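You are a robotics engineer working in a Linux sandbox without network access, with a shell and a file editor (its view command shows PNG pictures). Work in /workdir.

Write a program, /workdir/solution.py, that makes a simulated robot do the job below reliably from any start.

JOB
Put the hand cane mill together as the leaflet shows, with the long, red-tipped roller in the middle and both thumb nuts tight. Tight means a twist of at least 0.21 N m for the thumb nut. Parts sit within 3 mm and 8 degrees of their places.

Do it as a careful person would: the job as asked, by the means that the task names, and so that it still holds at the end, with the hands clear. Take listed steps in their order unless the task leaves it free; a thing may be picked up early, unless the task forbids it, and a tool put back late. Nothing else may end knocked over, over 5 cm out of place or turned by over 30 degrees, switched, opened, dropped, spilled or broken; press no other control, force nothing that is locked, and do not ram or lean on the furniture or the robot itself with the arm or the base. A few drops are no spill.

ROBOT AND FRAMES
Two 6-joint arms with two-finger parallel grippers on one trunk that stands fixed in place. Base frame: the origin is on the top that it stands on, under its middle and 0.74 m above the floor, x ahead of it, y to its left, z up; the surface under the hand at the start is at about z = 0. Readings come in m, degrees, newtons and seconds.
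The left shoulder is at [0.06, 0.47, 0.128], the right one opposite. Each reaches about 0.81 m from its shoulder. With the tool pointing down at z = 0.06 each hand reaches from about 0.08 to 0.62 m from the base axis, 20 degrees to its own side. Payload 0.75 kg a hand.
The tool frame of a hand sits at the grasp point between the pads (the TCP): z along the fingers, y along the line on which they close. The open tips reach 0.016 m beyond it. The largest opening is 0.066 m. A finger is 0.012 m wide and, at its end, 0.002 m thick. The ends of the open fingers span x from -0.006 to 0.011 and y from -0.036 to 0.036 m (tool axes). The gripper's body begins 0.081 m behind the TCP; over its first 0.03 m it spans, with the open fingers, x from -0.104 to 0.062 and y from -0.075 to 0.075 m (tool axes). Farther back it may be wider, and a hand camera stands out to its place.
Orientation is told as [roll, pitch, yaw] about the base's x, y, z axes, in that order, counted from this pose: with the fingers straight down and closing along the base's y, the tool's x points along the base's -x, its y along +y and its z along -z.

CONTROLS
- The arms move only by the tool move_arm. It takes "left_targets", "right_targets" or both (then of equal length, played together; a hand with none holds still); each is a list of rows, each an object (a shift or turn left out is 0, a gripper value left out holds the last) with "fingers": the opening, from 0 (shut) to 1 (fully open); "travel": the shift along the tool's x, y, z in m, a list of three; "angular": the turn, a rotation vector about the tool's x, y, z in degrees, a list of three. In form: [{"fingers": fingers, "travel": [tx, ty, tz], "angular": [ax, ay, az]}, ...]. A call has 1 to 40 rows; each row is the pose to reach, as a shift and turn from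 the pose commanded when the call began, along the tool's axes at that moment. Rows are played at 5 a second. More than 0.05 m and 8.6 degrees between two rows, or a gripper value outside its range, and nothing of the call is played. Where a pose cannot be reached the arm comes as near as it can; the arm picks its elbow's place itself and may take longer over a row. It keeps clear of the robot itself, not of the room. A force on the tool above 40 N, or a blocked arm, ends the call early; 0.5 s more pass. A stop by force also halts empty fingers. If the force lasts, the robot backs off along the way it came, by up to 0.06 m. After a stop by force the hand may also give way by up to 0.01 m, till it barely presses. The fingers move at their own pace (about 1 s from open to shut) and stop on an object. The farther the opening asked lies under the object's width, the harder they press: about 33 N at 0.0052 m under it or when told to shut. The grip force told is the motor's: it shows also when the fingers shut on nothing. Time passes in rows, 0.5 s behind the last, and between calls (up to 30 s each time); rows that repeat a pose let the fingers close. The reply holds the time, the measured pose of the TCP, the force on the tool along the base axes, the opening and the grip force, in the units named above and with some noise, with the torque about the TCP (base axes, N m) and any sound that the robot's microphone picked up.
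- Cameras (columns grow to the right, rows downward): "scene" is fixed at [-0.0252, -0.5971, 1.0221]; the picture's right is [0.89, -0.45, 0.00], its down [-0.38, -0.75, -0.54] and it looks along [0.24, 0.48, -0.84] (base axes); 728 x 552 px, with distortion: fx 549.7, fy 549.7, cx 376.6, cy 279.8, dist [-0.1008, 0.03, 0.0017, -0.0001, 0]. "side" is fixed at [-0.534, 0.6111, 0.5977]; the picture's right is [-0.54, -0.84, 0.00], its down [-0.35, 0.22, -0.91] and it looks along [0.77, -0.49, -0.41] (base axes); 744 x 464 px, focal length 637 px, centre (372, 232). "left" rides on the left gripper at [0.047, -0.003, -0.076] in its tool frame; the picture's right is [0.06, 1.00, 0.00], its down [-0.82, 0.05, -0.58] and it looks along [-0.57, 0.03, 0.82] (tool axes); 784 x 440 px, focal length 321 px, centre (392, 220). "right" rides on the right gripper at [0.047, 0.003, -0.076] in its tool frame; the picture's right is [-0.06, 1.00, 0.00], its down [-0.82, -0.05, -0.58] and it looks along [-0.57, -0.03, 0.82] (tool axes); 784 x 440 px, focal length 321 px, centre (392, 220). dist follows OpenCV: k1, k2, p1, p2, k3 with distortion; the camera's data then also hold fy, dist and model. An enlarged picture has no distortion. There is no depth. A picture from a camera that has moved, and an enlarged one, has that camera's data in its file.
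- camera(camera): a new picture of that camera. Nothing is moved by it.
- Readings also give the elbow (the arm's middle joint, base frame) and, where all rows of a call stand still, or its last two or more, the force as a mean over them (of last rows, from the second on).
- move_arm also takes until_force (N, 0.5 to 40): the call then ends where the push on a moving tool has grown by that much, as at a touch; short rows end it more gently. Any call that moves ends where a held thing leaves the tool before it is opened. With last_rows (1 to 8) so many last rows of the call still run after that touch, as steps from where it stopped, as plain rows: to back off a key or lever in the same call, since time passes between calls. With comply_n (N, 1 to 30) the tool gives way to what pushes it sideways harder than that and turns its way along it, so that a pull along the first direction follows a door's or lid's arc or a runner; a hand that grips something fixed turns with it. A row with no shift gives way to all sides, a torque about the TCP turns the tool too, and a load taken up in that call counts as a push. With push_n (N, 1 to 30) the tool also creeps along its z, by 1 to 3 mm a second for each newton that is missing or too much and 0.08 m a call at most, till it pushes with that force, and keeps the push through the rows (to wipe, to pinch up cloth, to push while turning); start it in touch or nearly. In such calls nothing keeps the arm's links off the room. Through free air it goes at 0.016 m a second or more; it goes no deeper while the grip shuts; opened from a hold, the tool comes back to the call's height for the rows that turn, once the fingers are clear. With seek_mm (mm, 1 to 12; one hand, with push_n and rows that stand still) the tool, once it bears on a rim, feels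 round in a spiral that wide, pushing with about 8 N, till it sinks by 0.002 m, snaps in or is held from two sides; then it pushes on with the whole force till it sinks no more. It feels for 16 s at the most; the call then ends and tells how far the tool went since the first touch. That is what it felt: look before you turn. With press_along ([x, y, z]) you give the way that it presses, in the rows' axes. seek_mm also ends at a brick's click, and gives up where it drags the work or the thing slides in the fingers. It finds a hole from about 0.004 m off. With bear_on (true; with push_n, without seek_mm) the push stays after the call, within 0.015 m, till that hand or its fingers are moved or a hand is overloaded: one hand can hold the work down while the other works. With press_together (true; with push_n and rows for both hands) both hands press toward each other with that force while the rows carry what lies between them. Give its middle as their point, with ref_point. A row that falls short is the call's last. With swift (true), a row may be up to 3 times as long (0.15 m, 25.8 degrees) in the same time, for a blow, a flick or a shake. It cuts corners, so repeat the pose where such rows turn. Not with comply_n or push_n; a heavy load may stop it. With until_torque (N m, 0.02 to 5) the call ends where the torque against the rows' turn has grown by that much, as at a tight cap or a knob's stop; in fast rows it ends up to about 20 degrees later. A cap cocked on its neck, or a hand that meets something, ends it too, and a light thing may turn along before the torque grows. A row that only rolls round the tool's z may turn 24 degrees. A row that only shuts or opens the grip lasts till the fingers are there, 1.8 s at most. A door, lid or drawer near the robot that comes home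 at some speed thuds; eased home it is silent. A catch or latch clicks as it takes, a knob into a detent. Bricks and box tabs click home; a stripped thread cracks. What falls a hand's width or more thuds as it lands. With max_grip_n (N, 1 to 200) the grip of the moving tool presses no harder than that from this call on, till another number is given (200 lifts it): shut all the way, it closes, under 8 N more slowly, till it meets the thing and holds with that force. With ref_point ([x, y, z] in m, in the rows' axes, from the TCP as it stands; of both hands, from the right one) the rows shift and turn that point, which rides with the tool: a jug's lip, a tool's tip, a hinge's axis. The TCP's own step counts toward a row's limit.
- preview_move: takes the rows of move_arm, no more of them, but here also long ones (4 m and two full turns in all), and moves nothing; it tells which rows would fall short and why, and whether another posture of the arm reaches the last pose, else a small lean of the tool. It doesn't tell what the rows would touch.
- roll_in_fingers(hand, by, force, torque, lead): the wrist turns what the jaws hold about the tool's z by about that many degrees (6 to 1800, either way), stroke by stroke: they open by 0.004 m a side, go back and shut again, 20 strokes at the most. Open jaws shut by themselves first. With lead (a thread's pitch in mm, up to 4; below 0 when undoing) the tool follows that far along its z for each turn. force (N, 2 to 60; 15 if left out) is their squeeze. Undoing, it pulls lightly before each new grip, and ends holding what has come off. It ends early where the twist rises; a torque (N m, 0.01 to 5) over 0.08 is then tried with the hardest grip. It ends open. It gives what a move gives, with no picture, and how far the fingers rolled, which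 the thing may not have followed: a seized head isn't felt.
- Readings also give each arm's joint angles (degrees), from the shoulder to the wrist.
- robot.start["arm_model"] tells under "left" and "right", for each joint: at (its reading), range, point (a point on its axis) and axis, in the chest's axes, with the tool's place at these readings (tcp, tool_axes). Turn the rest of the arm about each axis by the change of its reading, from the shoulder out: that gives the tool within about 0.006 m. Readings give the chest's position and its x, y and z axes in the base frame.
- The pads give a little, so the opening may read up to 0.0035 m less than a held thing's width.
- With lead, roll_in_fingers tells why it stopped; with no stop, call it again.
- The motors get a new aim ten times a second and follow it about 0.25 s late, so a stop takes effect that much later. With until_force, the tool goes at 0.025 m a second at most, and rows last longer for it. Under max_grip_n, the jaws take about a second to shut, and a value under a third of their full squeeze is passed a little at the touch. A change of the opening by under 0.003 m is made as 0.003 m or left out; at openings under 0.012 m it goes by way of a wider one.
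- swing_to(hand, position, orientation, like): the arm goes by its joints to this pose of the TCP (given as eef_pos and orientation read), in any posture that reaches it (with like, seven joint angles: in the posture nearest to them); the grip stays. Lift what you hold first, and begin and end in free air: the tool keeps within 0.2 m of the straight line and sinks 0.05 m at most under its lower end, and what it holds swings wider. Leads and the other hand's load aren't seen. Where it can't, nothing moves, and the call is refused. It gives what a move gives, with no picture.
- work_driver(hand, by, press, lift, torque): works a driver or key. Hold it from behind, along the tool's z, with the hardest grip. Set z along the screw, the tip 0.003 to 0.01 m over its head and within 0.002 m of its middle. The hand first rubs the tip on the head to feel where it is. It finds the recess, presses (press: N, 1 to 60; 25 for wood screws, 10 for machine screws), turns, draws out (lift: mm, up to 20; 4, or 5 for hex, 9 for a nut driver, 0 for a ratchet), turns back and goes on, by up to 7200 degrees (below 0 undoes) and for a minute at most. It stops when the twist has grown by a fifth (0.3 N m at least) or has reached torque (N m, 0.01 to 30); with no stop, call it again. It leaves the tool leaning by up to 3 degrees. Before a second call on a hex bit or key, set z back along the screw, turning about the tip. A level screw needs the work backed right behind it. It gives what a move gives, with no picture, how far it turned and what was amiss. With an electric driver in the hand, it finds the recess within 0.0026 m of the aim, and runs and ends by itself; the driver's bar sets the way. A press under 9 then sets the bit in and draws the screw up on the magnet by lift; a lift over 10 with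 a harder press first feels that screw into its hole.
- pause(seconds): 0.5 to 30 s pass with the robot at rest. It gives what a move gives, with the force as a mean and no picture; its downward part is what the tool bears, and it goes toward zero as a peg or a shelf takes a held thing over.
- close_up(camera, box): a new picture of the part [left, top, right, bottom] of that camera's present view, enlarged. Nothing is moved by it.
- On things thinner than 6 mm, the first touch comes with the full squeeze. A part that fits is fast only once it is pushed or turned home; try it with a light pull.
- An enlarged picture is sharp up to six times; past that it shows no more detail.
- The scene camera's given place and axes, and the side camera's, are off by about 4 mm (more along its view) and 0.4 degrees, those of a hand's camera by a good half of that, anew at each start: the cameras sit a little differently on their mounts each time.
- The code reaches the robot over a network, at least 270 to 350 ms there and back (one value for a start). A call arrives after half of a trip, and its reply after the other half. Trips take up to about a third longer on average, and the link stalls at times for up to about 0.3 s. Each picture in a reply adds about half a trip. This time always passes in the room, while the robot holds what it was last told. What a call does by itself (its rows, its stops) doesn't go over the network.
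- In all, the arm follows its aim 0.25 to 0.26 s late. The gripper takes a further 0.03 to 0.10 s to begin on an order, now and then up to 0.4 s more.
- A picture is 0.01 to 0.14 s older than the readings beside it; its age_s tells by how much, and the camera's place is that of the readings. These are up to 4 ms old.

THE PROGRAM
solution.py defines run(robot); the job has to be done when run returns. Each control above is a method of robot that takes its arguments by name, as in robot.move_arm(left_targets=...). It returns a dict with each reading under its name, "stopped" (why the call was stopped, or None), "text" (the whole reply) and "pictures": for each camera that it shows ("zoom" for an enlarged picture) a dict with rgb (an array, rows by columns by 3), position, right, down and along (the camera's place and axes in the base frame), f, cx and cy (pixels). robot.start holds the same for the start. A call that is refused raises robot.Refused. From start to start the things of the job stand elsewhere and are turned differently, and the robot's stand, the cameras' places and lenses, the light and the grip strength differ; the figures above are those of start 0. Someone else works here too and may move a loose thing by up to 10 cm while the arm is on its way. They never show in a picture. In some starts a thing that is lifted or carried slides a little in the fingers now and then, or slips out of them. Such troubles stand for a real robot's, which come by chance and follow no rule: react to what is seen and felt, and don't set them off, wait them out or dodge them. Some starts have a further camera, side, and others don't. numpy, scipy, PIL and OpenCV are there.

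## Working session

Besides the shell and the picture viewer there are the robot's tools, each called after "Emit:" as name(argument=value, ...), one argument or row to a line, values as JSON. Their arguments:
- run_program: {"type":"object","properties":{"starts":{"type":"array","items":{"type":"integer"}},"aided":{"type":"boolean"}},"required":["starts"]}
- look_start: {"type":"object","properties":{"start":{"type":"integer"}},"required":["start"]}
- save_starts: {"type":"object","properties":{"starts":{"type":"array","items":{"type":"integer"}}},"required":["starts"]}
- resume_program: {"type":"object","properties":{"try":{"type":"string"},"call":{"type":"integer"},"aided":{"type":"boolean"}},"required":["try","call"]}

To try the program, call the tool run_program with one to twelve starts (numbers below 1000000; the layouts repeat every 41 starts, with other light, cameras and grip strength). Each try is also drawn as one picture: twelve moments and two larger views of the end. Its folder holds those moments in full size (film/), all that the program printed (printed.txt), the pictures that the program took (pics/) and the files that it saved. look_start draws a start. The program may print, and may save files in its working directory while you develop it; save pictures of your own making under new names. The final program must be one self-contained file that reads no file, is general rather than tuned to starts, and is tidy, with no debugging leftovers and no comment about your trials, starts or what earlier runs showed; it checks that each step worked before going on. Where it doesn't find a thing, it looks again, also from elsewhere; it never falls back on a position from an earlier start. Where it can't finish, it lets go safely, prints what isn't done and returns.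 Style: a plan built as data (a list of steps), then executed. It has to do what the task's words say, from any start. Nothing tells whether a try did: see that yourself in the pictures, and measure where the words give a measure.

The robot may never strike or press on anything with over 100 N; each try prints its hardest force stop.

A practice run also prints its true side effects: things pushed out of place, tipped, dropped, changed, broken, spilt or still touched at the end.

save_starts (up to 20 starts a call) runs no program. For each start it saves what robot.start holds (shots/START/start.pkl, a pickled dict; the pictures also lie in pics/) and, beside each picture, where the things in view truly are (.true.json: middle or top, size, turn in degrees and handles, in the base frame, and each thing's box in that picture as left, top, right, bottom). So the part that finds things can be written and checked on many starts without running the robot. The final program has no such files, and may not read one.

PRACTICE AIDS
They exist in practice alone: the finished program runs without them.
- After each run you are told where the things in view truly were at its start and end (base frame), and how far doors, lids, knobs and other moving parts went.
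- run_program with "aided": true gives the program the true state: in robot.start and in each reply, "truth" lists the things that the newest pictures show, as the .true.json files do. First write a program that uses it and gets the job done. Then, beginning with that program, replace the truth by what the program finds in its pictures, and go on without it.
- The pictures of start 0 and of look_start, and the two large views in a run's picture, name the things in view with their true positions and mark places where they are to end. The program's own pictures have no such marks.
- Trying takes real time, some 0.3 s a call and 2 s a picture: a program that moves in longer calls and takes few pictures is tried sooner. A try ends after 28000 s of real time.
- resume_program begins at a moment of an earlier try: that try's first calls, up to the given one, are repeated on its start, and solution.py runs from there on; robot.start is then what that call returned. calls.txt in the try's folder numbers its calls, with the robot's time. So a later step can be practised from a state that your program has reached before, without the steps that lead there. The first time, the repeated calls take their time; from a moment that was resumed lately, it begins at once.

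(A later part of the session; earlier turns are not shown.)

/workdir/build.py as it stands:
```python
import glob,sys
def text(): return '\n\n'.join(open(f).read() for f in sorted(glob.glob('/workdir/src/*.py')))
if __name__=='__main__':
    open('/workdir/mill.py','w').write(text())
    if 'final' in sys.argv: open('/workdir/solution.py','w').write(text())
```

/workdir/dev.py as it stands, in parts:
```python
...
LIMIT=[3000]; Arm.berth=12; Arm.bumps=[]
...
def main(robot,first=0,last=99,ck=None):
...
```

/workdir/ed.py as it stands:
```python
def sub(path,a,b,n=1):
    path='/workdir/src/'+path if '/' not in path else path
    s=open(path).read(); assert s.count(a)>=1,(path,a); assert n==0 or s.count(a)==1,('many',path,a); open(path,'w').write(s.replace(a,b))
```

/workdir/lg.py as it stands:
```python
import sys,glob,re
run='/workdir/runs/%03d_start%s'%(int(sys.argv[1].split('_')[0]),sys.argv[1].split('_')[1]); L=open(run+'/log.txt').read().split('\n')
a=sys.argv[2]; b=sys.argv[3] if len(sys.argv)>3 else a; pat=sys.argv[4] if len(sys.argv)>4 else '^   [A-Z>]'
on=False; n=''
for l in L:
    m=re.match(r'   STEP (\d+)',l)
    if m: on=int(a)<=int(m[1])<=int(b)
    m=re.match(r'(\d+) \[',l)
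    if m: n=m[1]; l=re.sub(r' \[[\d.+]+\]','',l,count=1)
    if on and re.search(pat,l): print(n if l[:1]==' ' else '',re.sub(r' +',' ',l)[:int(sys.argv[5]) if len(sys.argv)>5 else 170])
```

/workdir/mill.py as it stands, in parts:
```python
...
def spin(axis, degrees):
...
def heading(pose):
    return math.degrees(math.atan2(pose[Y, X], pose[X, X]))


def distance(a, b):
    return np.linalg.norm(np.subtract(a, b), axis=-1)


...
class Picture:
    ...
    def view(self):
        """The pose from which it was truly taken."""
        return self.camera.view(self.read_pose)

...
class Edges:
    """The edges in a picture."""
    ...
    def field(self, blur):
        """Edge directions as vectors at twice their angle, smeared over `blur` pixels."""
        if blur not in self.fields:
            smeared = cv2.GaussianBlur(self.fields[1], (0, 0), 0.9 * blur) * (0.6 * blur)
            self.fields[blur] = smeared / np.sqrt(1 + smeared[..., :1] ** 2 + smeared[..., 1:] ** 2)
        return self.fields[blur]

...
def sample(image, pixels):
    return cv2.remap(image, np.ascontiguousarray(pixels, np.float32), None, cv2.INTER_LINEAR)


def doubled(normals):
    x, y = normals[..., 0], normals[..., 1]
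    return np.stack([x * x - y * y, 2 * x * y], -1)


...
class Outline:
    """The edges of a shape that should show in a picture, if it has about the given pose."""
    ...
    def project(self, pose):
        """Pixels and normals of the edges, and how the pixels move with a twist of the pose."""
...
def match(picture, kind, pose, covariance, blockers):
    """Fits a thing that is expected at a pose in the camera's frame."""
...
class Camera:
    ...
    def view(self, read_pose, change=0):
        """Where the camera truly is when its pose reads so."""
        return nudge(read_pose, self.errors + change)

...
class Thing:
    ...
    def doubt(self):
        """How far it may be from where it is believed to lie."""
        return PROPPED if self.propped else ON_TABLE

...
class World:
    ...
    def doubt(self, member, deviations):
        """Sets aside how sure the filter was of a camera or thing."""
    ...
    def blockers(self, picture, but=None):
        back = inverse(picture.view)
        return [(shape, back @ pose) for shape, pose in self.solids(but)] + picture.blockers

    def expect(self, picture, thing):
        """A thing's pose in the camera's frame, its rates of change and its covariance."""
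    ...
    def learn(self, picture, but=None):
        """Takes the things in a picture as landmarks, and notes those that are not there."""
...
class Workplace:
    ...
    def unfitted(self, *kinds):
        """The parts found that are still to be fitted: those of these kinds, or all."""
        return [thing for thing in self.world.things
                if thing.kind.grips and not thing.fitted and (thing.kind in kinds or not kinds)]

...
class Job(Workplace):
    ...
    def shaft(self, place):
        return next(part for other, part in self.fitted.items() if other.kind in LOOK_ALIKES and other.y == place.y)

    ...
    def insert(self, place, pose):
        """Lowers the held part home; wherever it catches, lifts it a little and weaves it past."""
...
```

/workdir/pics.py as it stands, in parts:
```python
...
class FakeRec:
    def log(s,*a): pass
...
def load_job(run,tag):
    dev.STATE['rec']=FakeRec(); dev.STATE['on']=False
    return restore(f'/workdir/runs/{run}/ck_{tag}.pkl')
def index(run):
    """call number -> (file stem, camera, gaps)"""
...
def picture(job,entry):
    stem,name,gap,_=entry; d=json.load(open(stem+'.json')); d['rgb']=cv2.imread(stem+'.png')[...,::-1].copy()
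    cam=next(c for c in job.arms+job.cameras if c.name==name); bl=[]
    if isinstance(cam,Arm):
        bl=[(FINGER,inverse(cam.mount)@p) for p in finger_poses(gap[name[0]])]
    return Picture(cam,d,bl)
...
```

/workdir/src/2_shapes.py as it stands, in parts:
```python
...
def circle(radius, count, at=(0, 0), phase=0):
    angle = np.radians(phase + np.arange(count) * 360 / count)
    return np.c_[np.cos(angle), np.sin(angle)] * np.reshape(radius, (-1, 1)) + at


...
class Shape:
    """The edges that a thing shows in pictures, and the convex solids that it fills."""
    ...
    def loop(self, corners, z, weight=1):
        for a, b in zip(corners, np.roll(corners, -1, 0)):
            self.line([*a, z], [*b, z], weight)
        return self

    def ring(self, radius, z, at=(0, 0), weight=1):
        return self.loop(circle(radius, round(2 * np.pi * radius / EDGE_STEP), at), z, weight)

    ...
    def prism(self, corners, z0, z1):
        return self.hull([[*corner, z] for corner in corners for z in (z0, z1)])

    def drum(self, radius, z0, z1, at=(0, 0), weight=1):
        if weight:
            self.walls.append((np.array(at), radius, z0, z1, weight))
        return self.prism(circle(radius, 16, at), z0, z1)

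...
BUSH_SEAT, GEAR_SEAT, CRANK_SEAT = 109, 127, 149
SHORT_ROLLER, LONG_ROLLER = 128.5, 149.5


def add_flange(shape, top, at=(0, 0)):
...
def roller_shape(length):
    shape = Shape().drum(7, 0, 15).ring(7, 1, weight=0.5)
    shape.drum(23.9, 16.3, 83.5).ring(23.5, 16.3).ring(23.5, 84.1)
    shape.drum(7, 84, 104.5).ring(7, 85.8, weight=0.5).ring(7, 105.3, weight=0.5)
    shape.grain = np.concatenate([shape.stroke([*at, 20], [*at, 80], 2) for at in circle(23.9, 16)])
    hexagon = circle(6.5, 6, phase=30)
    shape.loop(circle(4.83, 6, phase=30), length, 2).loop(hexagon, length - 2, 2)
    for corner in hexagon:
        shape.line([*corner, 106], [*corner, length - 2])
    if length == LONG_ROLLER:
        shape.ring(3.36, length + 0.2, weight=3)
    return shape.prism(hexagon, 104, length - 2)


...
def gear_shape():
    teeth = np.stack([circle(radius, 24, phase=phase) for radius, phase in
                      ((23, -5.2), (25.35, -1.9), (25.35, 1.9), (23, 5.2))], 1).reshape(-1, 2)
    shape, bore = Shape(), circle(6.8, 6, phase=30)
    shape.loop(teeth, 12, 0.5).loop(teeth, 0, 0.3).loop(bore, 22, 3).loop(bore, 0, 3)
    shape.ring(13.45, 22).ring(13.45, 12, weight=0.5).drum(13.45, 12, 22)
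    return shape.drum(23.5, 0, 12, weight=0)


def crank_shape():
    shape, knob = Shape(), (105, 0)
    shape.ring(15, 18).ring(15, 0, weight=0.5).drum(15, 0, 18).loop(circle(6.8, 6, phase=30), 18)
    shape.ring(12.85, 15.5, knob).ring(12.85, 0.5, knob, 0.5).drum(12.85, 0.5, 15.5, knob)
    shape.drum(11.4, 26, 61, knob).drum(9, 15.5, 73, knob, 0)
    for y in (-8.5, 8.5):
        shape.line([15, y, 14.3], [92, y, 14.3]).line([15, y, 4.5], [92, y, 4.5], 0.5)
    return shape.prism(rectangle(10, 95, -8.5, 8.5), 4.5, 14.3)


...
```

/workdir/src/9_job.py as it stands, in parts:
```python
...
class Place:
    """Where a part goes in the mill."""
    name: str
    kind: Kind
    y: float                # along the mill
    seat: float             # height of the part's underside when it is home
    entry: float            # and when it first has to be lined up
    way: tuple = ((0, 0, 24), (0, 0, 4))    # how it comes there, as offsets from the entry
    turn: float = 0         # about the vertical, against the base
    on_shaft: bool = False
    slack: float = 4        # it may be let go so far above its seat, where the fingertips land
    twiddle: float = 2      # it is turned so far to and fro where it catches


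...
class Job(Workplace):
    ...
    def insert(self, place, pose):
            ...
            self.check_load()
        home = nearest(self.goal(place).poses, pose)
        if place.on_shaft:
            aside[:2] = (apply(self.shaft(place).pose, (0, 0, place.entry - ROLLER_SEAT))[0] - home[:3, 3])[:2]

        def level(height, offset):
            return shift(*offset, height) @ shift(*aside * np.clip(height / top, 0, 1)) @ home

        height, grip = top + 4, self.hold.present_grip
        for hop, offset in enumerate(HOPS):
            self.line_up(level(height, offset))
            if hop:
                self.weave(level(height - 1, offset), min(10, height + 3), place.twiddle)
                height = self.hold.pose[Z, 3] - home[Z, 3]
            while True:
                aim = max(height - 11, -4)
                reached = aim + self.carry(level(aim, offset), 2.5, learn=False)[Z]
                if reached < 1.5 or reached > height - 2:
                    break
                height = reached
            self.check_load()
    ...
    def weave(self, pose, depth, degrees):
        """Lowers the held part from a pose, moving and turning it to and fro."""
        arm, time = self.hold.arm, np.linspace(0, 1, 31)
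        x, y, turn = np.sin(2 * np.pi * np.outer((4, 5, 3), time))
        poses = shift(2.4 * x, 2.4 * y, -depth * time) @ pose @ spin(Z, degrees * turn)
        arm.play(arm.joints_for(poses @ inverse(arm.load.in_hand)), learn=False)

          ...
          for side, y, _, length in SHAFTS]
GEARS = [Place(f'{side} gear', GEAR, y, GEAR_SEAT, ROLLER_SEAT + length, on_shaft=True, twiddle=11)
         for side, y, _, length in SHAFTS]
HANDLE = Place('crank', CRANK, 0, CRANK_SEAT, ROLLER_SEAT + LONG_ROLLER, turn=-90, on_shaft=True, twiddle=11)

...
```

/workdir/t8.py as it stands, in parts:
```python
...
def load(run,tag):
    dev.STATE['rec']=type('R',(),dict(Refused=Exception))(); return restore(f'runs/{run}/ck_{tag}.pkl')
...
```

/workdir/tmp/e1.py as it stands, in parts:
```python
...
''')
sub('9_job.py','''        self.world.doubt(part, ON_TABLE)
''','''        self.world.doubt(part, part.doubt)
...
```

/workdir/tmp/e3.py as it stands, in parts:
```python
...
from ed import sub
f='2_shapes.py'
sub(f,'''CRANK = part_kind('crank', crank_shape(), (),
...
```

```bash
cd /workdir; python3 lg.py 57_82 18 18 '^(   (CHOOSE|>|CANDS|ADD|FORGET|LOAD|CARRY|WEAVE|SEATED|short))' 120 | head -120
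```

```text
799  short roller: sup 0.56 sur 0.3 len 460 d [-0.02 0.07 -0.08 -0.12 -0. 0.14]
799  short roller: sup 0.55 sur 2.1 len 460 d [-0.01 0.06 -0.09 -2.76 -5.54 8.28]
799  short roller: sup 0.34 sur 2.6 len 445 d [ 0.01 -0.01 -0.03 -3.42 -7.04 10.51]
799  short roller: sup 0.31 sur 1.7 len 460 d [ 0.02 0.02 -0.03 2.08 4.64 -6.67]
799  short roller: sup 0.54 sur 2.0 len 460 d [-0.02 0.04 -0.06 2.5 5.49 -7.92]
799  CHOOSE gear [127. -55. -0.] 0/24 right angle 14 w 27 tilt 14
803  CHOOSE gear [127. -55. -0.] 0/53 right angle 14 w 27 tilt 14
811  LOAD True [ 0.2 -0.48 -0.15 -0.44 -0.36 0.01] gap 26.0
813  LOAD True [ 0.22 -0.45 -0.04 -1.14 -0.31 0.12] gap 26.0
816  LOAD True [ 0.14 -0.47 -0.21 -0.51 -0.42 0. ] gap 26.0
817  CARRY [298.6 -99. 153.6] miss [ 0.2 -1.5 -1.5]
818  CARRY [298.5 -99. 153.6] miss [-0.7 -0. -1.1]
819  CARRY [298.5 -99.2 153.6] miss [-0.4 -0.2 -0.9]
820  CARRY [298.5 -99.4 142.6] miss [0.3 1.2 4.3]
821  CARRY [298.6 -99.5 135.9] miss [ 0.6 2.7 10.6]
822  LOAD True [ 0.28 -1.65 -0.73 4.84 0.64 -1.05] gap 26.0
823  CARRY [298.4 -99.3 150.6] miss [-0.2 0.2 -2.2]
824  CARRY [298.5 -99.2 150.6] miss [-0.2 0.4 -0.7]
825  WEAVE [298.4 -99.3 149.6] to [298.5 -98.2 146.5]
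826  CARRY [298.6 -99.5 135.5] miss [ 1. 2.6 10.7]
827  LOAD True [ 0.3 -2.09 -1.38 8.57 1.42 -1.72] gap 26.0
828  CARRY [300.3 -98.1 150.7] miss [ 0.1 -1.2 -1.5]
829  WEAVE [300. -99.3 149.5] to [299.6 -97.8 146.9]
830  CARRY [300.2 -99.5 135.9] miss [-0. 2.2 10.9]
831  LOAD True [ 0.37 -2.59 -1.57 11.77 2.08 -2.13] gap 26.0
832  CARRY [298.6 -96.7 150.8] miss [-0. -1.2 -0.9]
833  WEAVE [298.4 -97.7 149.7] to [299.2 -97.5 146.9]
834  CARRY [298.6 -97.9 135.9] miss [ 1. 1.2 10.9]
835  LOAD True [ 0.45 -2.72 -1.71 13.9 2.84 -2.28] gap 26.0
836  CARRY [296.6 -98.7 150.8] miss [-0.2 -0.1 -0.7]
837  WEAVE [296.8 -99.3 149.7] to [298.4 -98.7 146.8]
838  CARRY [297. -99.5 135.8] miss [ 2.1 1.7 10.9]
839  LOAD True [ 0.43 -2.63 -1.62 14.6 3.11 -2.31] gap 26.0
840  CARRY [ 298. -101.2 150.4] miss [ 0.2 0.9 -0.1]
841  CARRY [ 298.3 -101. 150.5] miss [-0.7 -0.8 -0.6]
842  CARRY [ 298.4 -100.8 150.5] miss [-0.3 -0.1 2.1]
843  CARRY [ 298.3 -100.8 150.5] miss [-0.4 -0.7 0. ]
844  CARRY [ 298.4 -100.9 150.5] miss [ 1.3 -0.7 1.6]
845  WEAVE [ 298.4 -100.9 149.5] to [299.3 -98.6 146.7]
846  CARRY [ 298.6 -101.1 135.7] miss [ 0.7 2.9 10.9]
847  LOAD True [ 0.41 -2.57 -1.58 15.45 3.3 -2.27] gap 26.0
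848  CARRY [300.4 -97.3 150.5] miss [0.1 1.2 1.7]
849  CARRY [300.6 -97.1 150.5] miss [0.1 1. 1.4]
850  CARRY [300.5 -97.1 150.5] miss [-0.5 -0.4 -1. ]
851  CARRY [300.7 -97. 150.6] miss [ 0.5 -1.5 -0.6]
852  CARRY [300.6 -96.8 150.6] miss [-0. 0.8 0.3]
853  WEAVE [300.6 -97. 149.6] to [299.5 -96.7 147. ]
854  CARRY [300.8 -97.3 136. ] miss [-0.9 1. 10.9]
855  LOAD True [ 0.57 -3.09 -1.6 19.15 4.39 -2.46] gap 26.0
855  > Trying to fit the right gear: the gear will not go home
859  short roller: sup 0.41 sur 1.5 len 300 d [-0.15 -0.08 -0.03 -0.04 0.7 0.05]
859  LOAD True [ 0.61 -3.14 -1.56 19.21 4.51 -2.41] gap 26.0
860  CARRY [298.7 -99.3 153.6] miss [-1.2 -0.1 0.3]
861  CARRY [298.8 -99.5 153.6] miss [0.2 1.3 1.9]
862  CARRY [298.7 -99.6 153.6] miss [ 0.5 -0.2 -0.4]
863  CARRY [298.7 -99.5 153.6] miss [0.1 0.4 0.2]
864  CARRY [298.7 -99.5 142.6] miss [0.9 0.9 3.9]
865  CARRY [298.7 -99.6 135.5] miss [ 0.8 1.8 10.9]
866  LOAD True [ 0.57 -3.19 -1.68 20.08 4.65 -2.48] gap 26.0
867  CARRY [298.6 -99.7 150.4] miss [ 0.2 0.5 -0.9]
867  > Trying to fit the right gear: right arm cannot move that way
872  LOAD True [ 0.65 -3.35 -1.37 18.94 4.64 -2.46] gap 26.0
873  CARRY [126.9 -55.6 11.8] miss [ 0.7 -1. -0.5]
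874  CARRY [126.8 -55.6 3.8] miss [-0.1 -0.3 0.1]
875  CARRY [126.9 -55.6 -2.2] miss [-1.3 0.2 1.9]
878  CHOOSE gear [127. -55. 0.] 0/54 right angle 14 w 27 tilt 14
886  LOAD True [-0.03 0.36 0.48 -0.09 -0.19 -0.16] gap 26.0
888  LOAD True [-0.04 0.18 0.78 -0.29 -0.24 -0.12] gap 26.0
891  LOAD True [-0.1 0.39 0.36 0.02 -0.3 -0.12] gap 26.0
892  CARRY [298.9 -99.3 153.6] miss [-1.1 -1.1 -1. ]
893  CARRY [298.8 -99.5 153.6] miss [0.4 0.2 1.2]
894  CARRY [298.7 -99.6 153.6] miss [-0.2 0.5 1.1]
895  CARRY [298.7 -99.6 142.6] miss [0.3 1. 4.2]
896  CARRY [298.7 -99.6 135.8] miss [ 1.3 2.8 10.5]
897  LOAD True [ 0.02 -0.56 -0.11 4.67 0.65 -0.97] gap 26.0
898  CARRY [298.7 -99.5 150.6] miss [-0.6 -0.9 -3. ]
899  CARRY [298.8 -99.4 150.7] miss [0.3 1.2 0.1]
900  CARRY [298.7 -99.6 150.6] miss [ 0. -0.3 -0.6]
901  WEAVE [298.7 -99.5 149.6] to [299.8 -97.5 146.5]
902  CARRY [298.7 -99.6 135.5] miss [ 0.7 2.7 11. ]
903  LOAD True [ 0.16 -1.35 -0.43 8.66 1.48 -1.65] gap 26.0
904  CARRY [300.6 -98.1 150.7] miss [-0.4 -0.1 -2.3]
905  CARRY [300.4 -99.3 150.6] miss [0.6 0.7 0.5]
906  CARRY [300.3 -99.5 150.6] miss [-0.6 -0.2 -1.8]
907  CARRY [300.4 -99.5 150.6] miss [ 0.4 -0.5 -0.7]
908  CARRY [300.3 -99.4 150.6] miss [ 0.3 -0.3 0.3]
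909  WEAVE [300.3 -99.5 149.6] to [299.8 -98.4 146.8]
910  CARRY [300.3 -99.6 135.8] miss [-0.3 2.1 11. ]
911  LOAD True [ 0.2 -1.7 -0.68 11.49 2.11 -1.89] gap 26.0
912  CARRY [298.9 -97.1 151. ] miss [-0.6 -0.2 -0.9]
913  CARRY [298.8 -97.9 150.9] miss [-0. 0.3 1.5]
914  CARRY [298.7 -98. 150.9] miss [-0.8 -0.6 -0.7]
915  CARRY [298.7 -97.9 150.9] miss [ 0.5 -0.1 1.7]
916  CARRY [298.6 -97.9 150.9] miss [-1.3 -0.4 -0. ]
917  WEAVE [298.7 -97.9 149.9] to [299.1 -97.5 146.7]
918  CARRY [298.7 -98. 135.7] miss [ 1.3 2.8 11. ]
919  LOAD True [ 0.43 -2.93 -1.27 18.17 3.68 -2.46] gap 26.0
919  > Trying to fit the right gear: the gear will not go home
923  short roller: sup 0.40 sur 0.6 len 298 d [-0.05 -0.05 -0.02 -0.03 0.37 -0.09]
923  LOAD True [ 0.46 -3.08 -1.2 18.4 3.81 -2.57] gap 26.0
924  CARRY [298.8 -99.3 153.6] miss [-0.5 -0.8 0.8]
925  CARRY [298.7 -99.6 153.6] miss [ 0.1 -0.1 1.6]
926  CARRY [298.6 -99.6 153.6] miss [-1.1 0.4 0.7]
927  CARRY [298.8 -99.7 153.6] miss [-0. -0.4 1. ]
928  CARRY [298.7 -99.6 142.6] miss [0.5 1.3 3.9]
929  CARRY [298.7 -99.7 135.5] miss [ 1.1 2.2 10.9]
930  LOAD True [ 0.6 -3.31 -1.61 20.63 4.6 -2.45] gap 26.0
931  CARRY [298.7 -99. 150.7] miss [ 1.6 -0. -2.3]
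932  CARRY [298.7 -99.4 150.6] miss [ 1.8 -0.3 -0.6]
933  CARRY [298.7 -99.4 150.6] miss [-0.5 -0.9 -1.9]
934  CARRY [298.8 -99.4 150.6] miss [ 0.4 -0.5 -0.8]
935  CARRY [298.7 -99.5 150.6] miss [-0.3 1.7 1.9]
935  > Trying to fit the right gear: right arm cannot move that way
940  LOAD True [ 0.66 -3.47 -1.36 19.67 4.64 -2.36] gap 26.0
941  CARRY [127.2 -55.3 12.1] miss [0.8 0.7 2.2]
942  CARRY [127.2 -55.4 4.1] miss [0.5 0.3 0.2]
943  CARRY [127.2 -55.3 -1.9] miss [-0.1 0.7 1.9]
946  CHOOSE gear [128. -56. 0.] 0/53 right angle 14 w 27 tilt 14
949  CHOOSE gear [128. -56. 0.] 0/98 right angle 14 w 27 tilt 14
952  CHOOSE gear [128. -56. 0.] 0/113 right angle 14 w 27 tilt 14
```

```bash
cd /workdir; python3 lg.py 57_91 19 19 '^(   (CHOOSE|>|CANDS|ADD|FORGET|LOAD|CARRY|WEAVE|SEATED|long))' 120 | head -70
```

```text
871  long roller: sup 0.59 sur 0.3 len 628 d [ 0.01 -0.02 0.02 0.01 0.8 -1.14]
871  long roller: sup 0.57 sur 1.7 len 625 d [-0. -0.03 0.03 0.03 -4.75 6.82]
871  long roller: sup 0.43 sur 2.6 len 618 d [ 0. -0.03 0.05 0.05 -7.51 10.75]
871  long roller: sup 0.34 sur 0.6 len 630 d [ 0. -0.03 0.05 -0. 1.72 -2.49]
871  long roller: sup 0.58 sur 2.4 len 638 d [-0.01 -0.04 0.03 -0.03 6.85 -9.83]
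871  CHOOSE crank [ 396. -131. -0.] 0/-54 right angle 0 w 17 tilt 0
881  LOAD True [-0.91 -0.06 -0.55 0.02 -0.14 -0.27] gap 17.3
883  LOAD True [-0.82 -0.07 -0.72 -0.13 -0.17 -0.26] gap 17.3
885  LOAD True [-0.83 -0.13 -1.11 -0.36 0.63 -0.38] gap 17.3
886  CARRY [160. -90. 12.] miss [ 0.1 -0.2 -0.2]
887  CARRY [160. -90. 4.] miss [-0.8 0.5 0.5]
888  CARRY [160. -90.1 4. ] miss [-0.6 0.7 0.5]
889  CARRY [160.1 -90.1 4. ] miss [0.2 0.6 0.6]
890  CARRY [160. -90.1 4.1] miss [0. 0.2 0.4]
891  CARRY [160. -90. -2.] miss [0.8 0.6 2.7]
894  CHOOSE crank [161. -89. 0.] 0/30 left angle 14 w 17 tilt 14
908  LOAD True [ 0.96 -0.67 -0.09 0.35 0.63 0.07] gap 17.3
910  LOAD True [ 0.97 -0.65 -0.01 0.38 0.65 0.08] gap 17.3
914  LOAD True [ 0.15 -0.58 0.74 -0.08 -3.73 0.07] gap 17.3
915  CARRY [302.1 148.8 174.6] miss [-1.1 -0.2 -1. ]
916  CARRY [302.1 148.8 174.5] miss [ 0. -1.4 -1. ]
917  CARRY [302. 148.9 174.5] miss [ 0.7 -0.5 -1.3]
918  CARRY [302. 148.9 174.5] miss [-0.3 0.4 1.3]
919  CARRY [302. 148.9 174.5] miss [-0.7 2.2 0.4]
920  CARRY [302.2 148.8 163.6] miss [-0.5 -0.2 3.1]
921  CARRY [302.3 148.7 155.6] miss [-0.5 -0.6 0.1]
922  CARRY [302.4 148.7 145.1] miss [ 0. -1.2 3.9]
923  LOAD True [ -5. -0.69 1.73 0.72 -27.11 0.61] gap 17.3
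923  > Trying to fit the crank: the crank will not go home
928  LOAD True [ -4.95 -0.8 1.74 1.16 -27.09 0.47] gap 17.3
929  CARRY [302.3 148.6 174.4] miss [-1.4 -0.7 -0. ]
930  CARRY [302.2 148.7 174.5] miss [ 0.7 -1. -0. ]
931  CARRY [302. 148.9 174.5] miss [ 0.1 -0.4 -1.1]
932  CARRY [302.2 148.8 163.6] miss [0.2 0.7 1.7]
933  CARRY [302.3 148.7 154.3] miss [-0. 0.1 1.1]
934  CARRY [302.4 148.7 145.1] miss [-0.4 -0. 3.4]
935  long roller: sup 0.70 sur 1.8 len 672 d [-0.07 0.09 -0.16 -0.2 0.35 0.13]
935  LOAD True [ -5.53 -0.92 1.77 1.77 -29.28 0.15] gap 17.3
941  long roller: sup 0.38 sur 0.7 len 615 d [-0.02 -0.01 0.07 0.13 -0.02 0.03]
941  SEATED [-0.6 0.3 0.8] 2/-90
```

```bash
cd /workdir; python3 lg.py 57_82 18 18 'gear' 120 | sed -n 1,36p; python3 - <<'E'
import sys; sys.path.insert(0,'/workdir')
from pics import *
ix=index('057_start82')
ims=[]
for c in [c for c in ix if 802<=c<=813]:
    print(c,ix[c][1:])
    im=cv2.imread(ix[c][0]+'.png'); ov=cv2.imread(f'runs/057_start82/ov/{c:03d}.jpg')
    ims.append((im,ov))
sel=ims[:3]
cv2.imwrite('tmp/v.jpg',np.vstack([np.hstack([cv2.resize(x[130:330,242:542],None,fx=2.2,fy=2.2,interpolation=cv2.INTER_CUBIC) for x in p]) for p in sel]))
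E
```

```text
795  STEP 18 fit the right gear cpu 186
799  gear: sup 0.59 sur 1.0 len 537 d [0.21 0.02 0.22 0.11 0.25 0.19]
799  CHOOSE gear [127. -55. -0.] 0/24 right angle 14 w 27 tilt 14
803  gear: sup 0.43 sur 0.4 len 791 d [ 0.01 0.25 0.37 -0.05 0.04 -0.04]
803  gear: sup 0.44 sur 1.1 len 788 d [-0.01 0.36 0.34 0. 2.27 -1.97]
803  gear: sup 0.45 sur 2.0 len 788 d [ 0.03 0.36 0.34 0.05 4.41 -3.83]
803  gear: sup 0.45 sur 1.9 len 788 d [-0.02 0.37 0.34 -0.14 -4.33 3.75]
803  gear: sup 0.43 sur 1.0 len 790 d [-0.02 0.36 0.34 -0.1 -2.13 1.85]
803  CHOOSE gear [127. -55. -0.] 0/53 right angle 14 w 27 tilt 14
806  gear: sup 0.45 sur 0.4 len 794 d [ 0.21 -0.21 -0.33 -0.05 0.16 -0.14]
806  gear: sup 0.44 sur 1.1 len 793 d [ 0.23 -0.24 -0.32 -0.02 2.37 -2.05]
806  gear: sup 0.44 sur 2.1 len 794 d [ 0.23 -0.34 -0.28 0.01 4.59 -3.96]
806  gear: sup 0.44 sur 1.9 len 794 d [ 0.19 -0.34 -0.27 -0.1 -4.22 3.64]
806  gear: sup 0.44 sur 0.9 len 794 d [ 0.2 -0.24 -0.32 -0.08 -2.02 1.73]
811  gear: sup 0.42 sur 0.5 len 946 d [ 0.2 1.08 0.42 -0.41 0.13 0.08]
813  gear: sup 0.41 sur 0.3 len 945 d [-0.08 0.19 0.3 -0.68 -0.2 -0.07]
813  gear: sup 0.48 sur 1.5 len 578 d [ 0.17 0.13 1.18 3.53 -1.13 1.81]
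813  gear: sup 0.44 sur 1.6 len 590 d [-0.02 -0.76 1.13 3.46 -1.44 2.29]
813  gear: sup 0.47 sur 1.8 len 568 d [-0.71 0.89 -1.21 3.44 -1.36 2.42]
813  gear: sup 0.47 sur 1.6 len 532 d [-0.16 1.07 -1.98 3.22 -1.22 2.2 ]
813  gear: sup 0.46 sur 2.0 len 550 d [-0.67 0.09 -3.57 3.39 -1.34 2.39]
813  gear: sup 0.46 sur 1.4 len 521 d [ 0.03 0.47 -0.08 3.47 -1.19 1.85]
816  gear: sup 0.35 sur 0.3 len 947 d [ 0.05 -0.12 -0.34 0.6 0.24 0.11]
816  gear: sup 0.36 sur 1.5 len 940 d [ 0.14 1.1 0.95 -4.21 0.46 0.27]
816  gear: sup 0.36 sur 1.9 len 939 d [ 0.05 1.76 -3.33 -4.26 0.5 0.29]
816  gear: sup 0.35 sur 3.1 len 942 d [-0.16 1.22 -8.85 0.51 0.31 0.11]
816  gear: sup 0.35 sur 2.4 len 937 d [ 0.25 0.43 5.25 -4.13 0.44 0.28]
816  gear: sup 0.15 sur 1.0 len 907 d [-0.41 -0.39 0.59 2.28 -0.96 0.98]
816  gear: sup 0.35 sur 4.6 len 945 d [ -0.26 1.87 -13.12 0.48 0.34 0.1 ]
816  gear: sup 0.45 sur 1.3 len 150 d [-0.02 -0.84 0.56 -0.23 0.08 0.16]
822  gear: sup 0.43 sur 2.0 len 896 d [-0.01 -1.02 -1.47 5.46 0.77 -0.61]
822  gear: sup 0.44 sur 1.7 len 884 d [-0.01 0.87 -4.49 0.51 1.04 -0.4 ]
822  gear: sup 0.43 sur 0.7 len 882 d [ 0.1 0.2 -0.2 0.6 1.04 -0.39]
822  gear: sup 0.43 sur 3.2 len 883 d [-0.12 1.53 -8.81 0.47 1.04 -0.41]
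822  gear: sup 0.42 sur 4.9 len 902 d [ -0.4 -0.11 -12.74 5.23 0.66 -0.67]
822  gear: sup 0.15 sur 1.0 len 899 d [ 0.08 -0.04 -0.32 2.11 -1.52 1.65]
803 ('right', {'l': 38.9, 'r': 45.1}, 'camera')
806 ('right', {'l': 38.9, 'r': 45.1}, 'camera')
811 ('right', {'l': 38.9, 'r': 26.0}, 'camera')
813 ('right', {'l': 38.9, 'r': 26.0}, 'camera')
```

View /workdir/tmp/v.jpg

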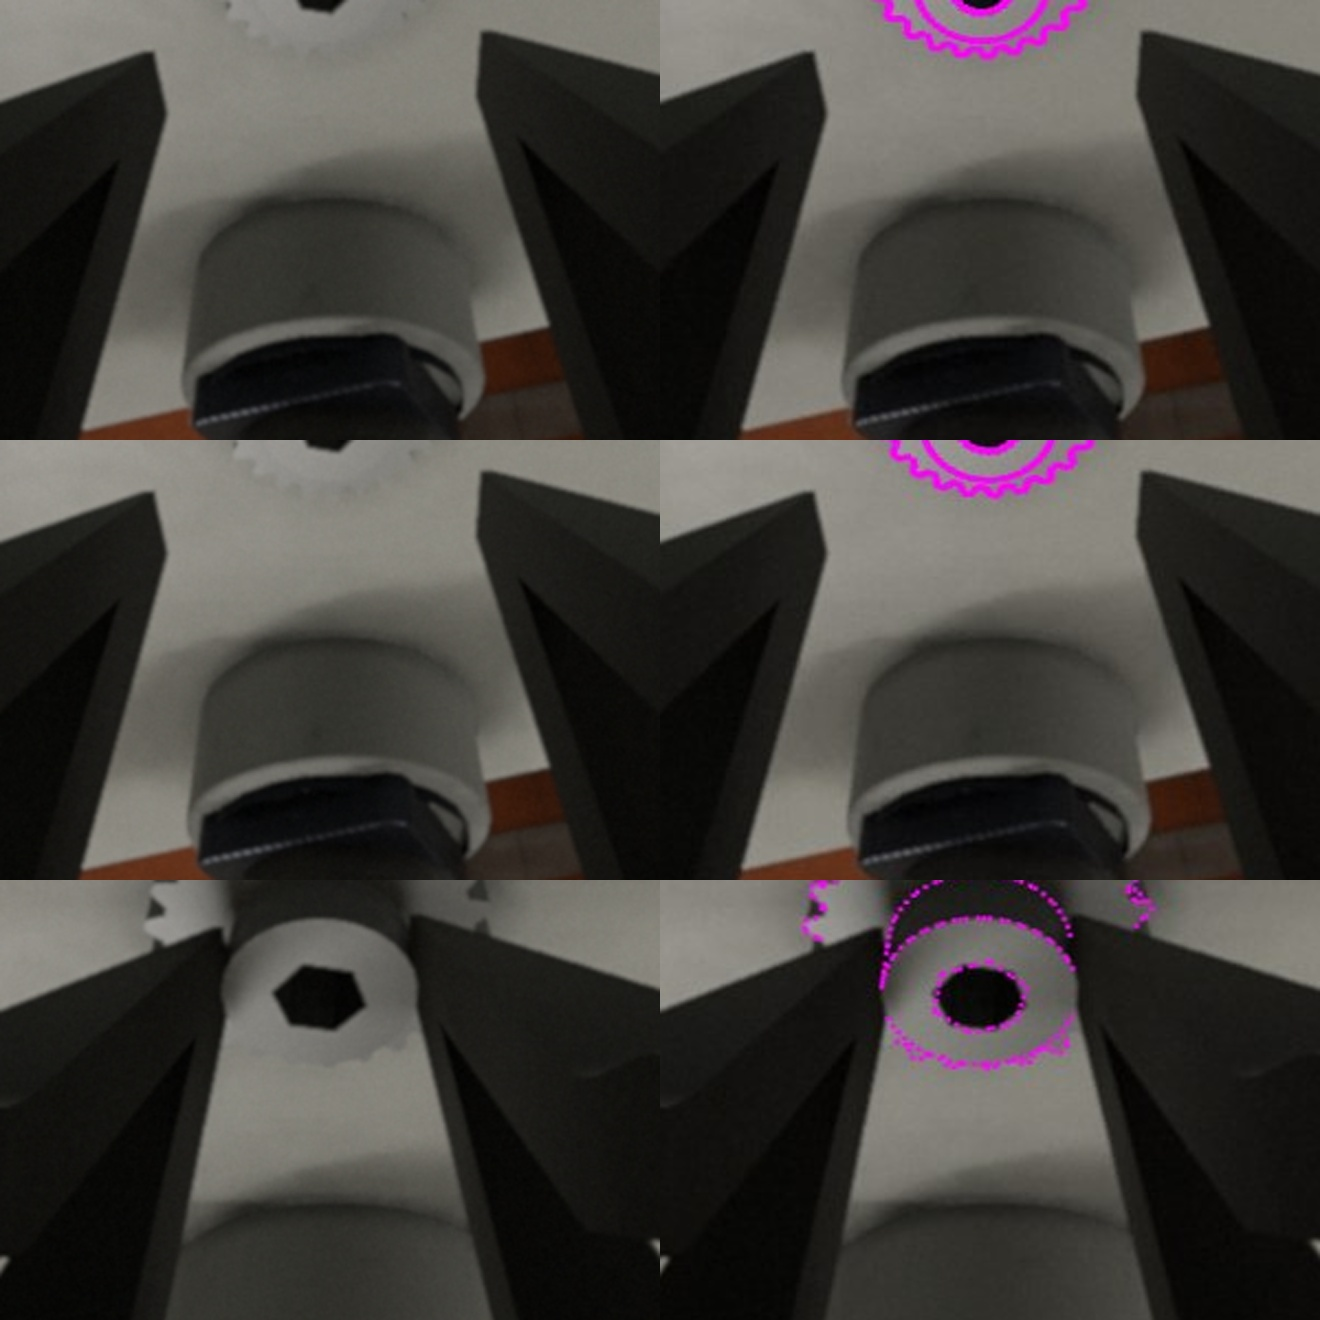

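```bash
cd /workdir; cat > tmp/hex1.py <<'E'
# collect spot pictures of gears at their start places, with the true yaw
import sys; sys.path.insert(0,'/workdir')
from pics import *
import pickle,os
out=[]
for run in sorted(glob.glob('runs/0[45][4579]_start*')):
    run=run[5:]; n=int(run.split('start')[1])%41
    if not os.path.exists(f'runs/{run}/ck_15.pkl') or not os.path.exists(f'runs/{run}/ck_1.pkl'): continue
    truth={}
    for f in glob.glob(f'shots/{n}/pics/*.true.json'):
        d=json.load(open(f))
        for t in d if isinstance(d,list) else d['things']:
            if t['name']=='gear': truth[tuple(t['centre'])]=t['yaw']
    ix=index(run); L=open(f'runs/{run}/log.txt').read().split('\n'); step=0; want=None
    for l in L:
        if l.startswith('   STEP'): step=int(l.split()[1])
        mm=re.match(r'   CHOOSE gear \[\s*(\S+)\s+(\S+)\s+(\S+)\s*\] (\d+)/(\S+)',l)
        if mm and step>=16: want=(float(mm[1]),float(mm[2]),float(mm[5]),int(mm[4]))
        mm=re.match(r'(\d+) \S+ camera',l)
        if mm and want:
            near=[(y) for c,y in truth.items() if np.hypot(c[0]*1000-want[0],c[1]*1000-want[1])<14]
            if near and want[3]==0: out.append((run,step-1,ix[int(mm[1])],want,near[0]))
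            want=None
pickle.dump(out,open('tmp/hex.pkl','wb')); print(len(out))
E
python3 tmp/hex1.py; cat > tmp/hex2.py <<'E'
import sys; sys.path.insert(0,'/workdir')
from pics import *
import pickle,mill
cases=pickle.load(open('tmp/hex.pkl','rb'))[int(sys.argv[1])::2]
def shape(r):
    teeth = np.stack([circle(radius, 24, phase=phase) for radius, phase in ((23, -5.2), (25.35, -1.9), (25.35, 1.9), (23, 5.2))], 1).reshape(-1, 2)
    s, bore = Shape(), circle(r, 6, phase=30)
    s.loop(teeth, 12, 0.5).loop(teeth, 0, 0.3).loop(bore, 22, 3).loop(bore, 0, 3)
    s.ring(13.45, 22).ring(13.45, 12, weight=0.5).drum(13.45, 12, 22)
    return s.drum(23.5, 0, 12, weight=0)
kinds={r:replace(GEAR,shape=shape(r)) for r in (6.8,6.6,6.4)}
res=[]
for run,ck,entry,want,yaw in cases:
    job=load_job(run,ck); pic=picture(job,entry)
    g=min(job.unfitted(GEAR),key=lambda p:distance(p.pose[:2,3],want[:2]),default=None)
    if g is None or distance(g.pose[:2,3],want[:2])>5: continue
    job.world.learn(pic,g); job.world.doubt(g,ON_TABLE)
    pose,_,cov=job.world.expect(pic,g); bl=job.world.blockers(pic,g)
    row={}
    for r,k in kinds.items():
        row[r]=[]
        for v in k.variants:
            f=mill.match(pic,k,pose@v,cov,bl)
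            o=Outline(pic,k.shape,f.pose,bl,320)
            if len(o.marks)<12: continue
            px,nm,_=o.project(f.pose)
            ag=np.average((sample(Edges(pic).field(1),px[:,None])[:,0]*doubled(nm)).sum(1),weights=o.weights)
            row[r].append(((heading(pic.view@f.pose)-yaw+30)%60-30,f.support,f.surprise,ag))
    res.append((run,row))
pickle.dump(res,open(f'tmp/hexres{sys.argv[1]}.pkl','wb'))
E
(python3 tmp/hex2.py 0 & python3 tmp/hex2.py 1; wait); cat > tmp/hex3.py <<'E'
import pickle,numpy as np
res=sum((pickle.load(open(f'tmp/hexres{i}.pkl','rb')) for i in (0,1)),[])
print(len(res))
for r in (6.8,6.6,6.4):
  for ws,wa in ((1,0),(1,1),(0,1)):
    errs=[];mg=[];sup=[]
    for run,row in res:
        a=np.array(row[r])
        if len(a)<5: continue
        m=ws*a[:,1]+wa*a[:,3]-.004*a[:,2]**2; ok=np.abs(a[:,0])<7
        errs.append(abs(a[m.argmax(),0]))
        if ok.any() and (~ok).any(): mg.append(m[ok].max()-m[~ok].max()); sup.append(a[ok,1].max())
    errs=np.array(errs)
    print(r,ws,wa,'bad',(errs>7).sum(),'>20',(errs>20).sum(),'margin pct',np.percentile(mg,[0,2,10,50]).round(3),'sup',np.percentile(sup,[0,10,50]).round(2))
E
python3 tmp/hex3.py
```

```text
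217
216
6.8 1 0 bad 7 >20 1 margin pct [-0.018 -0.001  0.057  0.115] sup [0.43 0.59 0.7 ]
6.8 1 1 bad 1 >20 0 margin pct [0.032 0.048 0.127 0.196] sup [0.43 0.59 0.7 ]
6.8 0 1 bad 1 >20 0 margin pct [0.041 0.05  0.063 0.081] sup [0.43 0.59 0.7 ]
6.6 1 0 bad 1 >20 0 margin pct [0.023 0.044 0.1   0.132] sup [0.51 0.66 0.73]
6.6 1 1 bad 1 >20 0 margin pct [0.077 0.101 0.169 0.216] sup [0.51 0.66 0.73]
6.6 0 1 bad 1 >20 0 margin pct [0.049 0.054 0.065 0.081] sup [0.51 0.66 0.73]
6.4 1 0 bad 1 >20 0 margin pct [0.041 0.046 0.075 0.109] sup [0.59 0.63 0.68]
6.4 1 1 bad 1 >20 0 margin pct [0.121 0.134 0.154 0.192] sup [0.59 0.63 0.68]
6.4 0 1 bad 1 >20 0 margin pct [0.045 0.052 0.066 0.083] sup [0.59 0.63 0.68]
```

```bash
cd /workdir; cat > tmp/e4.py <<'E'
import sys; sys.path.insert(0,'/workdir')
from ed import sub
f='9_job.py'
sub(f,'''    twiddle: float = 2      # it is turned so far to and fro where it catches
''','''    twiddles: tuple = (2,)  # where it catches, it is turned to and fro by each of these in turn
''')
sub(f,'''min(10, height + 3), place.twiddle)''','''min(10, height + 3), next(twiddles))''')
sub(f,'''        height, grip = top + 4, self.hold.present_grip
''','''        height, grip, twiddles = top + 4, self.hold.present_grip, itertools.cycle(place.twiddles)
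''')
sub(f,'''np.outer((4, 5, 3), time))''','''np.outer((4, 5, min(3, 33 // degrees)), time))''')
sub(f,'''on_shaft=True, twiddle=11)
         for''','''on_shaft=True, twiddles=(11, 30))
         for''')
sub(f,'''turn=-90, on_shaft=True, twiddle=11)''','''turn=-90, on_shaft=True, twiddles=(11, 30))''')
E
python3 tmp/e4.py; python3 build.py; grep CHECKPOINT runs/057_start82/log.txt | tail -2
cat > solution.py <<'E'
import sys; sys.path.insert(0,'/workdir')
import dev
def run(robot):
    dev.LIMIT[0]=4000
    dev.main(robot,18,99,'/workdir/runs/057_start82/ck_17.pkl')
E
```

```text
   CHECKPOINT 17 call 795
   CHECKPOINT fail call 1101
```

Emit:
resume_program(
  try="057_start82",
  call=795,
)

```text
start 82: the program ran to its end; ended at 2559 s after 112 calls; force stops 0; side effects: none; picture: runs/058_start82/film.png
truly, at the start (base frame, m): bronze bush middle [0.373, 0.018, 0.009], turned 149.0 degrees; short roller middle [0.332, 0.163, 0.064], turned 153.0 degrees; gear middle [0.127, -0.335, 0.011], turned -112.0 degrees; bronze bush middle [0.534, 0.148, 0.009], turned -43.0 degrees; long roller middle [0.217, 0.014, 0.075], turned 69.0 degrees; gear middle [0.533, -0.42, 0.011], turned -72.0 degrees; bronze bush middle [0.148, 0.285, 0.009], turned -95.0 degrees; short roller middle [0.313, 0.47, 0.064], turned 42.0 degrees; gear middle [0.128, -0.056, 0.011], turned -36.0 degrees; spacer tube middle [0.425, 0.175, 0.062], turned -90.0 degrees; spacer tube middle [0.425, 0.125, 0.062], turned -90.0 degrees; bridge plate middle [0.444, -0.167, 0.006], turned 91.0 degrees; crank middle [0.321, -0.42, 0.037], turned -91.0 degrees; thumb nut middle [0.122, -0.195, 0.009], turned 17.0 degrees; thumb nut middle [0.215, -0.457, 0.009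], turned 165.0 degrees; draining block middle [0.425, 0.265, 0.02], turned -90.0 degrees
truly, at the end (base frame, m): bronze bush middle [0.3, -0.099, 0.118], turned 127.0 degrees; short roller middle [0.3, -0.099, 0.084], turned 30.0 degrees; gear middle [0.3, -0.001, 0.138], turned 45.0 degrees; bronze bush middle [0.3, -0.001, 0.118], turned -44.0 degrees; long roller middle [0.3, -0.05, 0.095], turned 91.0 degrees; gear middle [0.3, -0.05, 0.138], turned 31.0 degrees; short roller middle [0.3, -0.001, 0.084], turned -15.0 degrees; gear middle [0.3, -0.099, 0.138], turned -29.0 degrees; spacer tube middle [0.3, -0.155, 0.07], turned 128.0 degrees; spacer tube middle [0.301, 0.055, 0.07], turned -126.0 degrees; bridge plate middle [0.3, -0.05, 0.115], turned 90.0 degrees; crank middle [0.301, -0.104, 0.183], turned -89.0 degrees; thumb nut middle [0.3, 0.055, 0.13], turned -76.0 degrees; thumb nut middle [0.3, -0.155, 0.13], turned -151.0 degrees
Trying to fit the right gear: nowhere to put the gear
Trying to fit the right gear: nowhere to put the gear
Trying to fit the right gear: nowhere to put the gear
DONE
112 calls cpu 22 MB 248
```

```bash
cd /workdir; grep -E '^   (STEP|CHOOSE|>|CANDS|ADD|FORGET|LOAD|SEATED|CARRY|WEAVE)' runs/058_start82/log.txt | cut -c1-130 | head -60
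```

```text
   STEP 18 fit the right gear cpu 2
   CHOOSE gear [127. -55.  -0.] 0/24 right angle 14 w 27 tilt 14
   CHOOSE gear [127. -55.  -0.] 0/54 right angle 14 w 27 tilt 14
   LOAD True [ 0.07 -0.07 -0.17 -0.34 -0.32  0.  ] gap 26.0
   LOAD True [  3.2  -14.57 -20.12  36.94   8.78   1.17] gap 26.0
   LOAD True [  6.23 -24.75 -16.46  39.24   9.37   1.39] gap 26.0
   > Trying to fit the right gear: nowhere to put the gear
   > Trying to fit the right gear: nowhere to put the gear
   > Trying to fit the right gear: nowhere to put the gear
   FORGET gear [127. -55.  -0.]
   ADD gear [ 299. -100.  138.] 0/-151
   FORGET gear [ 299. -100.  127.]
   CANDS gge0(129,-56)=0.62 gge0(128,-56)=0.58 gge180(128,-56)=0.41 gge90(256,-136)=0.25 gge90(257,-147)=0.23 gge90(248,-119)=0.19
   ADD gear [129. -56.  11.] 0/-36
   CHOOSE gear [129. -56.   0.] 0/-36 right angle 14 w 27 tilt 14
   LOAD True [-1.59 -0.06  1.63  0.3  -0.56  0.07] gap 26.5
   LOAD True [-1.3  -0.07  1.33  0.34  0.16  0.07] gap 26.5
   LOAD True [-1.29 -0.11  1.2   0.37 -0.18  0.05] gap 26.5
   CARRY [298.3 -99.7 153.6] miss [-0.7 -0.1 -0.9]
   CARRY [298.3 -99.6 153.6] miss [ 0.1  0.1 -0. ]
   CARRY [298.4 -99.7 142.6] miss [-0.2 -0.3 -0.6]
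   CARRY [298.6 -99.7 131. ] miss [-0.4 -0.7 -1. ]
   CARRY [298.7 -99.7 123.1] miss [ 0.1 -0.1  3.9]
   LOAD True [-1.43 -0.08  1.39  0.49 -0.62 -0.03] gap 26.5
   SEATED [-0.1  0.6  1.7] 0/-30
   STEP 19 fit the crank cpu 19
   CHOOSE crank [ 319. -369.   -0.] 0/-91 right angle 0 w 17 tilt 0
   LOAD True [-0.76  0.2  -0.95 -0.02  0.27  0.21] gap 17.3
   LOAD True [-0.84  0.18 -1.15 -0.14  0.45  0.24] gap 17.3
   LOAD True [-0.59  0.07 -0.87  0.02  0.36  0.3 ] gap 17.3
   CARRY [298.9 -50.2 174.5] miss [-0.5 -1.6 -3.3]
   CARRY [299.  -50.1 174.8] miss [ 0.3  0.2 -0.1]
   CARRY [299.  -50.3 163.5] miss [-0.7 -0.4 -0.9]
   CARRY [298.9 -50.2 151.7] miss [-0.3 -0.3  1.3]
   CARRY [298.9 -50.2 145. ] miss [-0.6 -0.3  2.3]
   LOAD True [-1.15  0.13 -1.05  0.24 -2.86  0.04] gap 17.3
   SEATED [ 0.3 -0.2  0.7] 2/-90
   STEP 20 take the hands away cpu 21
```

```bash
cd /workdir; cat > tmp/e5.py <<'E'
import sys; sys.path.insert(0,'/workdir')
from ed import sub
f='2_shapes.py'
sub(f,'''SHORT_ROLLER, LONG_ROLLER = 128.5, 149.5
''','''SHORT_ROLLER, LONG_ROLLER = 128.5, 149.5
HEXAGON = circle(6.5, 6, phase=30)      # of the shafts, and of the bores that go on them
''')
sub(f,'''    hexagon = circle(6.5, 6, phase=30)
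    shape.loop(circle(4.83, 6, phase=30), length, 2).loop(hexagon, length - 2, 2)
    for corner in hexagon:''','''    shape.loop(circle(4.83, 6, phase=30), length, 2).loop(HEXAGON, length - 2, 2)
    for corner in HEXAGON:''')
sub(f,'''shape.prism(hexagon, 104''','''shape.prism(HEXAGON, 104''')
sub(f,'''    shape, bore = Shape(), circle(6.8, 6, phase=30)
    shape.loop(teeth, 12, 0.5).loop(teeth, 0, 0.3).loop(bore, 22, 3).loop(bore, 0, 3)
''','''    shape = Shape().loop(teeth, 12, 0.5).loop(teeth, 0, 0.3).loop(HEXAGON, 22, 3).loop(HEXAGON, 0, 3)
''')
sub(f,'''.loop(circle(6.8, 6, phase=30), 18)''','''.loop(HEXAGON, 18)''')
E
python3 tmp/e5.py; python3 build.py
cat > solution.py <<'E'
import sys; sys.path.insert(0,'/workdir')
import dev
from dev import *
def run(robot):
    dev.LIMIT[0]=4000
    f=Job.measure_shaft
    def g(self,place):
        f(self,place); r=self.shaft(place); r.pose=r.pose@spin(Z,29)
    Job.measure_shaft=g
    dev.main(robot,18,99,'/workdir/runs/057_start82/ck_17.pkl')
E
```

```text
(no output)
```

Emit:
resume_program(
  try="057_start82",
  call=795,
)

```text
start 82: the program ran to its end; ended at 2799 s after 204 calls; force stops 0; side effects: none; picture: runs/059_start82/film.png
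truly, at the start (base frame, m): bronze bush middle [0.373, 0.018, 0.009], turned 149.0 degrees; short roller middle [0.332, 0.163, 0.064], turned 153.0 degrees; gear middle [0.127, -0.335, 0.011], turned -112.0 degrees; bronze bush middle [0.534, 0.148, 0.009], turned -43.0 degrees; long roller middle [0.217, 0.014, 0.075], turned 69.0 degrees; gear middle [0.533, -0.42, 0.011], turned -72.0 degrees; bronze bush middle [0.148, 0.285, 0.009], turned -95.0 degrees; short roller middle [0.313, 0.47, 0.064], turned 42.0 degrees; gear middle [0.128, -0.056, 0.011], turned -36.0 degrees; spacer tube middle [0.425, 0.175, 0.062], turned -90.0 degrees; spacer tube middle [0.425, 0.125, 0.062], turned -90.0 degrees; bridge plate middle [0.444, -0.167, 0.006], turned 91.0 degrees; crank middle [0.321, -0.42, 0.037], turned -91.0 degrees; thumb nut middle [0.122, -0.195, 0.009], turned 17.0 degrees; thumb nut middle [0.215, -0.457, 0.009], turned 165.0 degrees; draining block middle [0.425, 0.265, 0.02], turned -90.0 degrees
truly, at the end (base frame, m): short roller middle [0.3, -0.1, 0.084], turned 52.0 degrees; gear middle [0.3, -0.001, 0.138], turned 45.0 degrees; long roller middle [0.301, -0.05, 0.095], turned 30.0 degrees; gear middle [0.301, -0.049, 0.138], turned -28.0 degrees; short roller middle [0.3, -0.001, 0.084], turned -15.0 degrees; gear middle [0.3, -0.1, 0.138], turned -125.0 degrees; spacer tube middle [0.3, -0.155, 0.07], turned 128.0 degrees; spacer tube middle [0.301, 0.055, 0.07], turned -126.0 degrees; bridge plate middle [0.3, -0.05, 0.115], turned 90.0 degrees; crank middle [0.301, -0.107, 0.188], turned -90.0 degrees; thumb nut middle [0.3, 0.055, 0.13], turned -76.0 degrees; thumb nut middle [0.3, -0.155, 0.13], turned -151.0 degrees
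Trying to fit the crank: the crank will not go home
Trying to fit the crank: the crank does not sit as it should
Trying to fit the crank: cannot make out the shaft
Trying to fit the crank: cannot make out the shaft
Trying to fit the crank: cannot make out the shaft
Trying to fit the crank: cannot make out the shaft
Trying to fit the crank: cannot make out the shaft
Trying to fit the crank: cannot make out the shaft
Trying to fit the crank: cannot make out the shaft
NOT DONE fit the crank
204 calls cpu 21 MB 258
```

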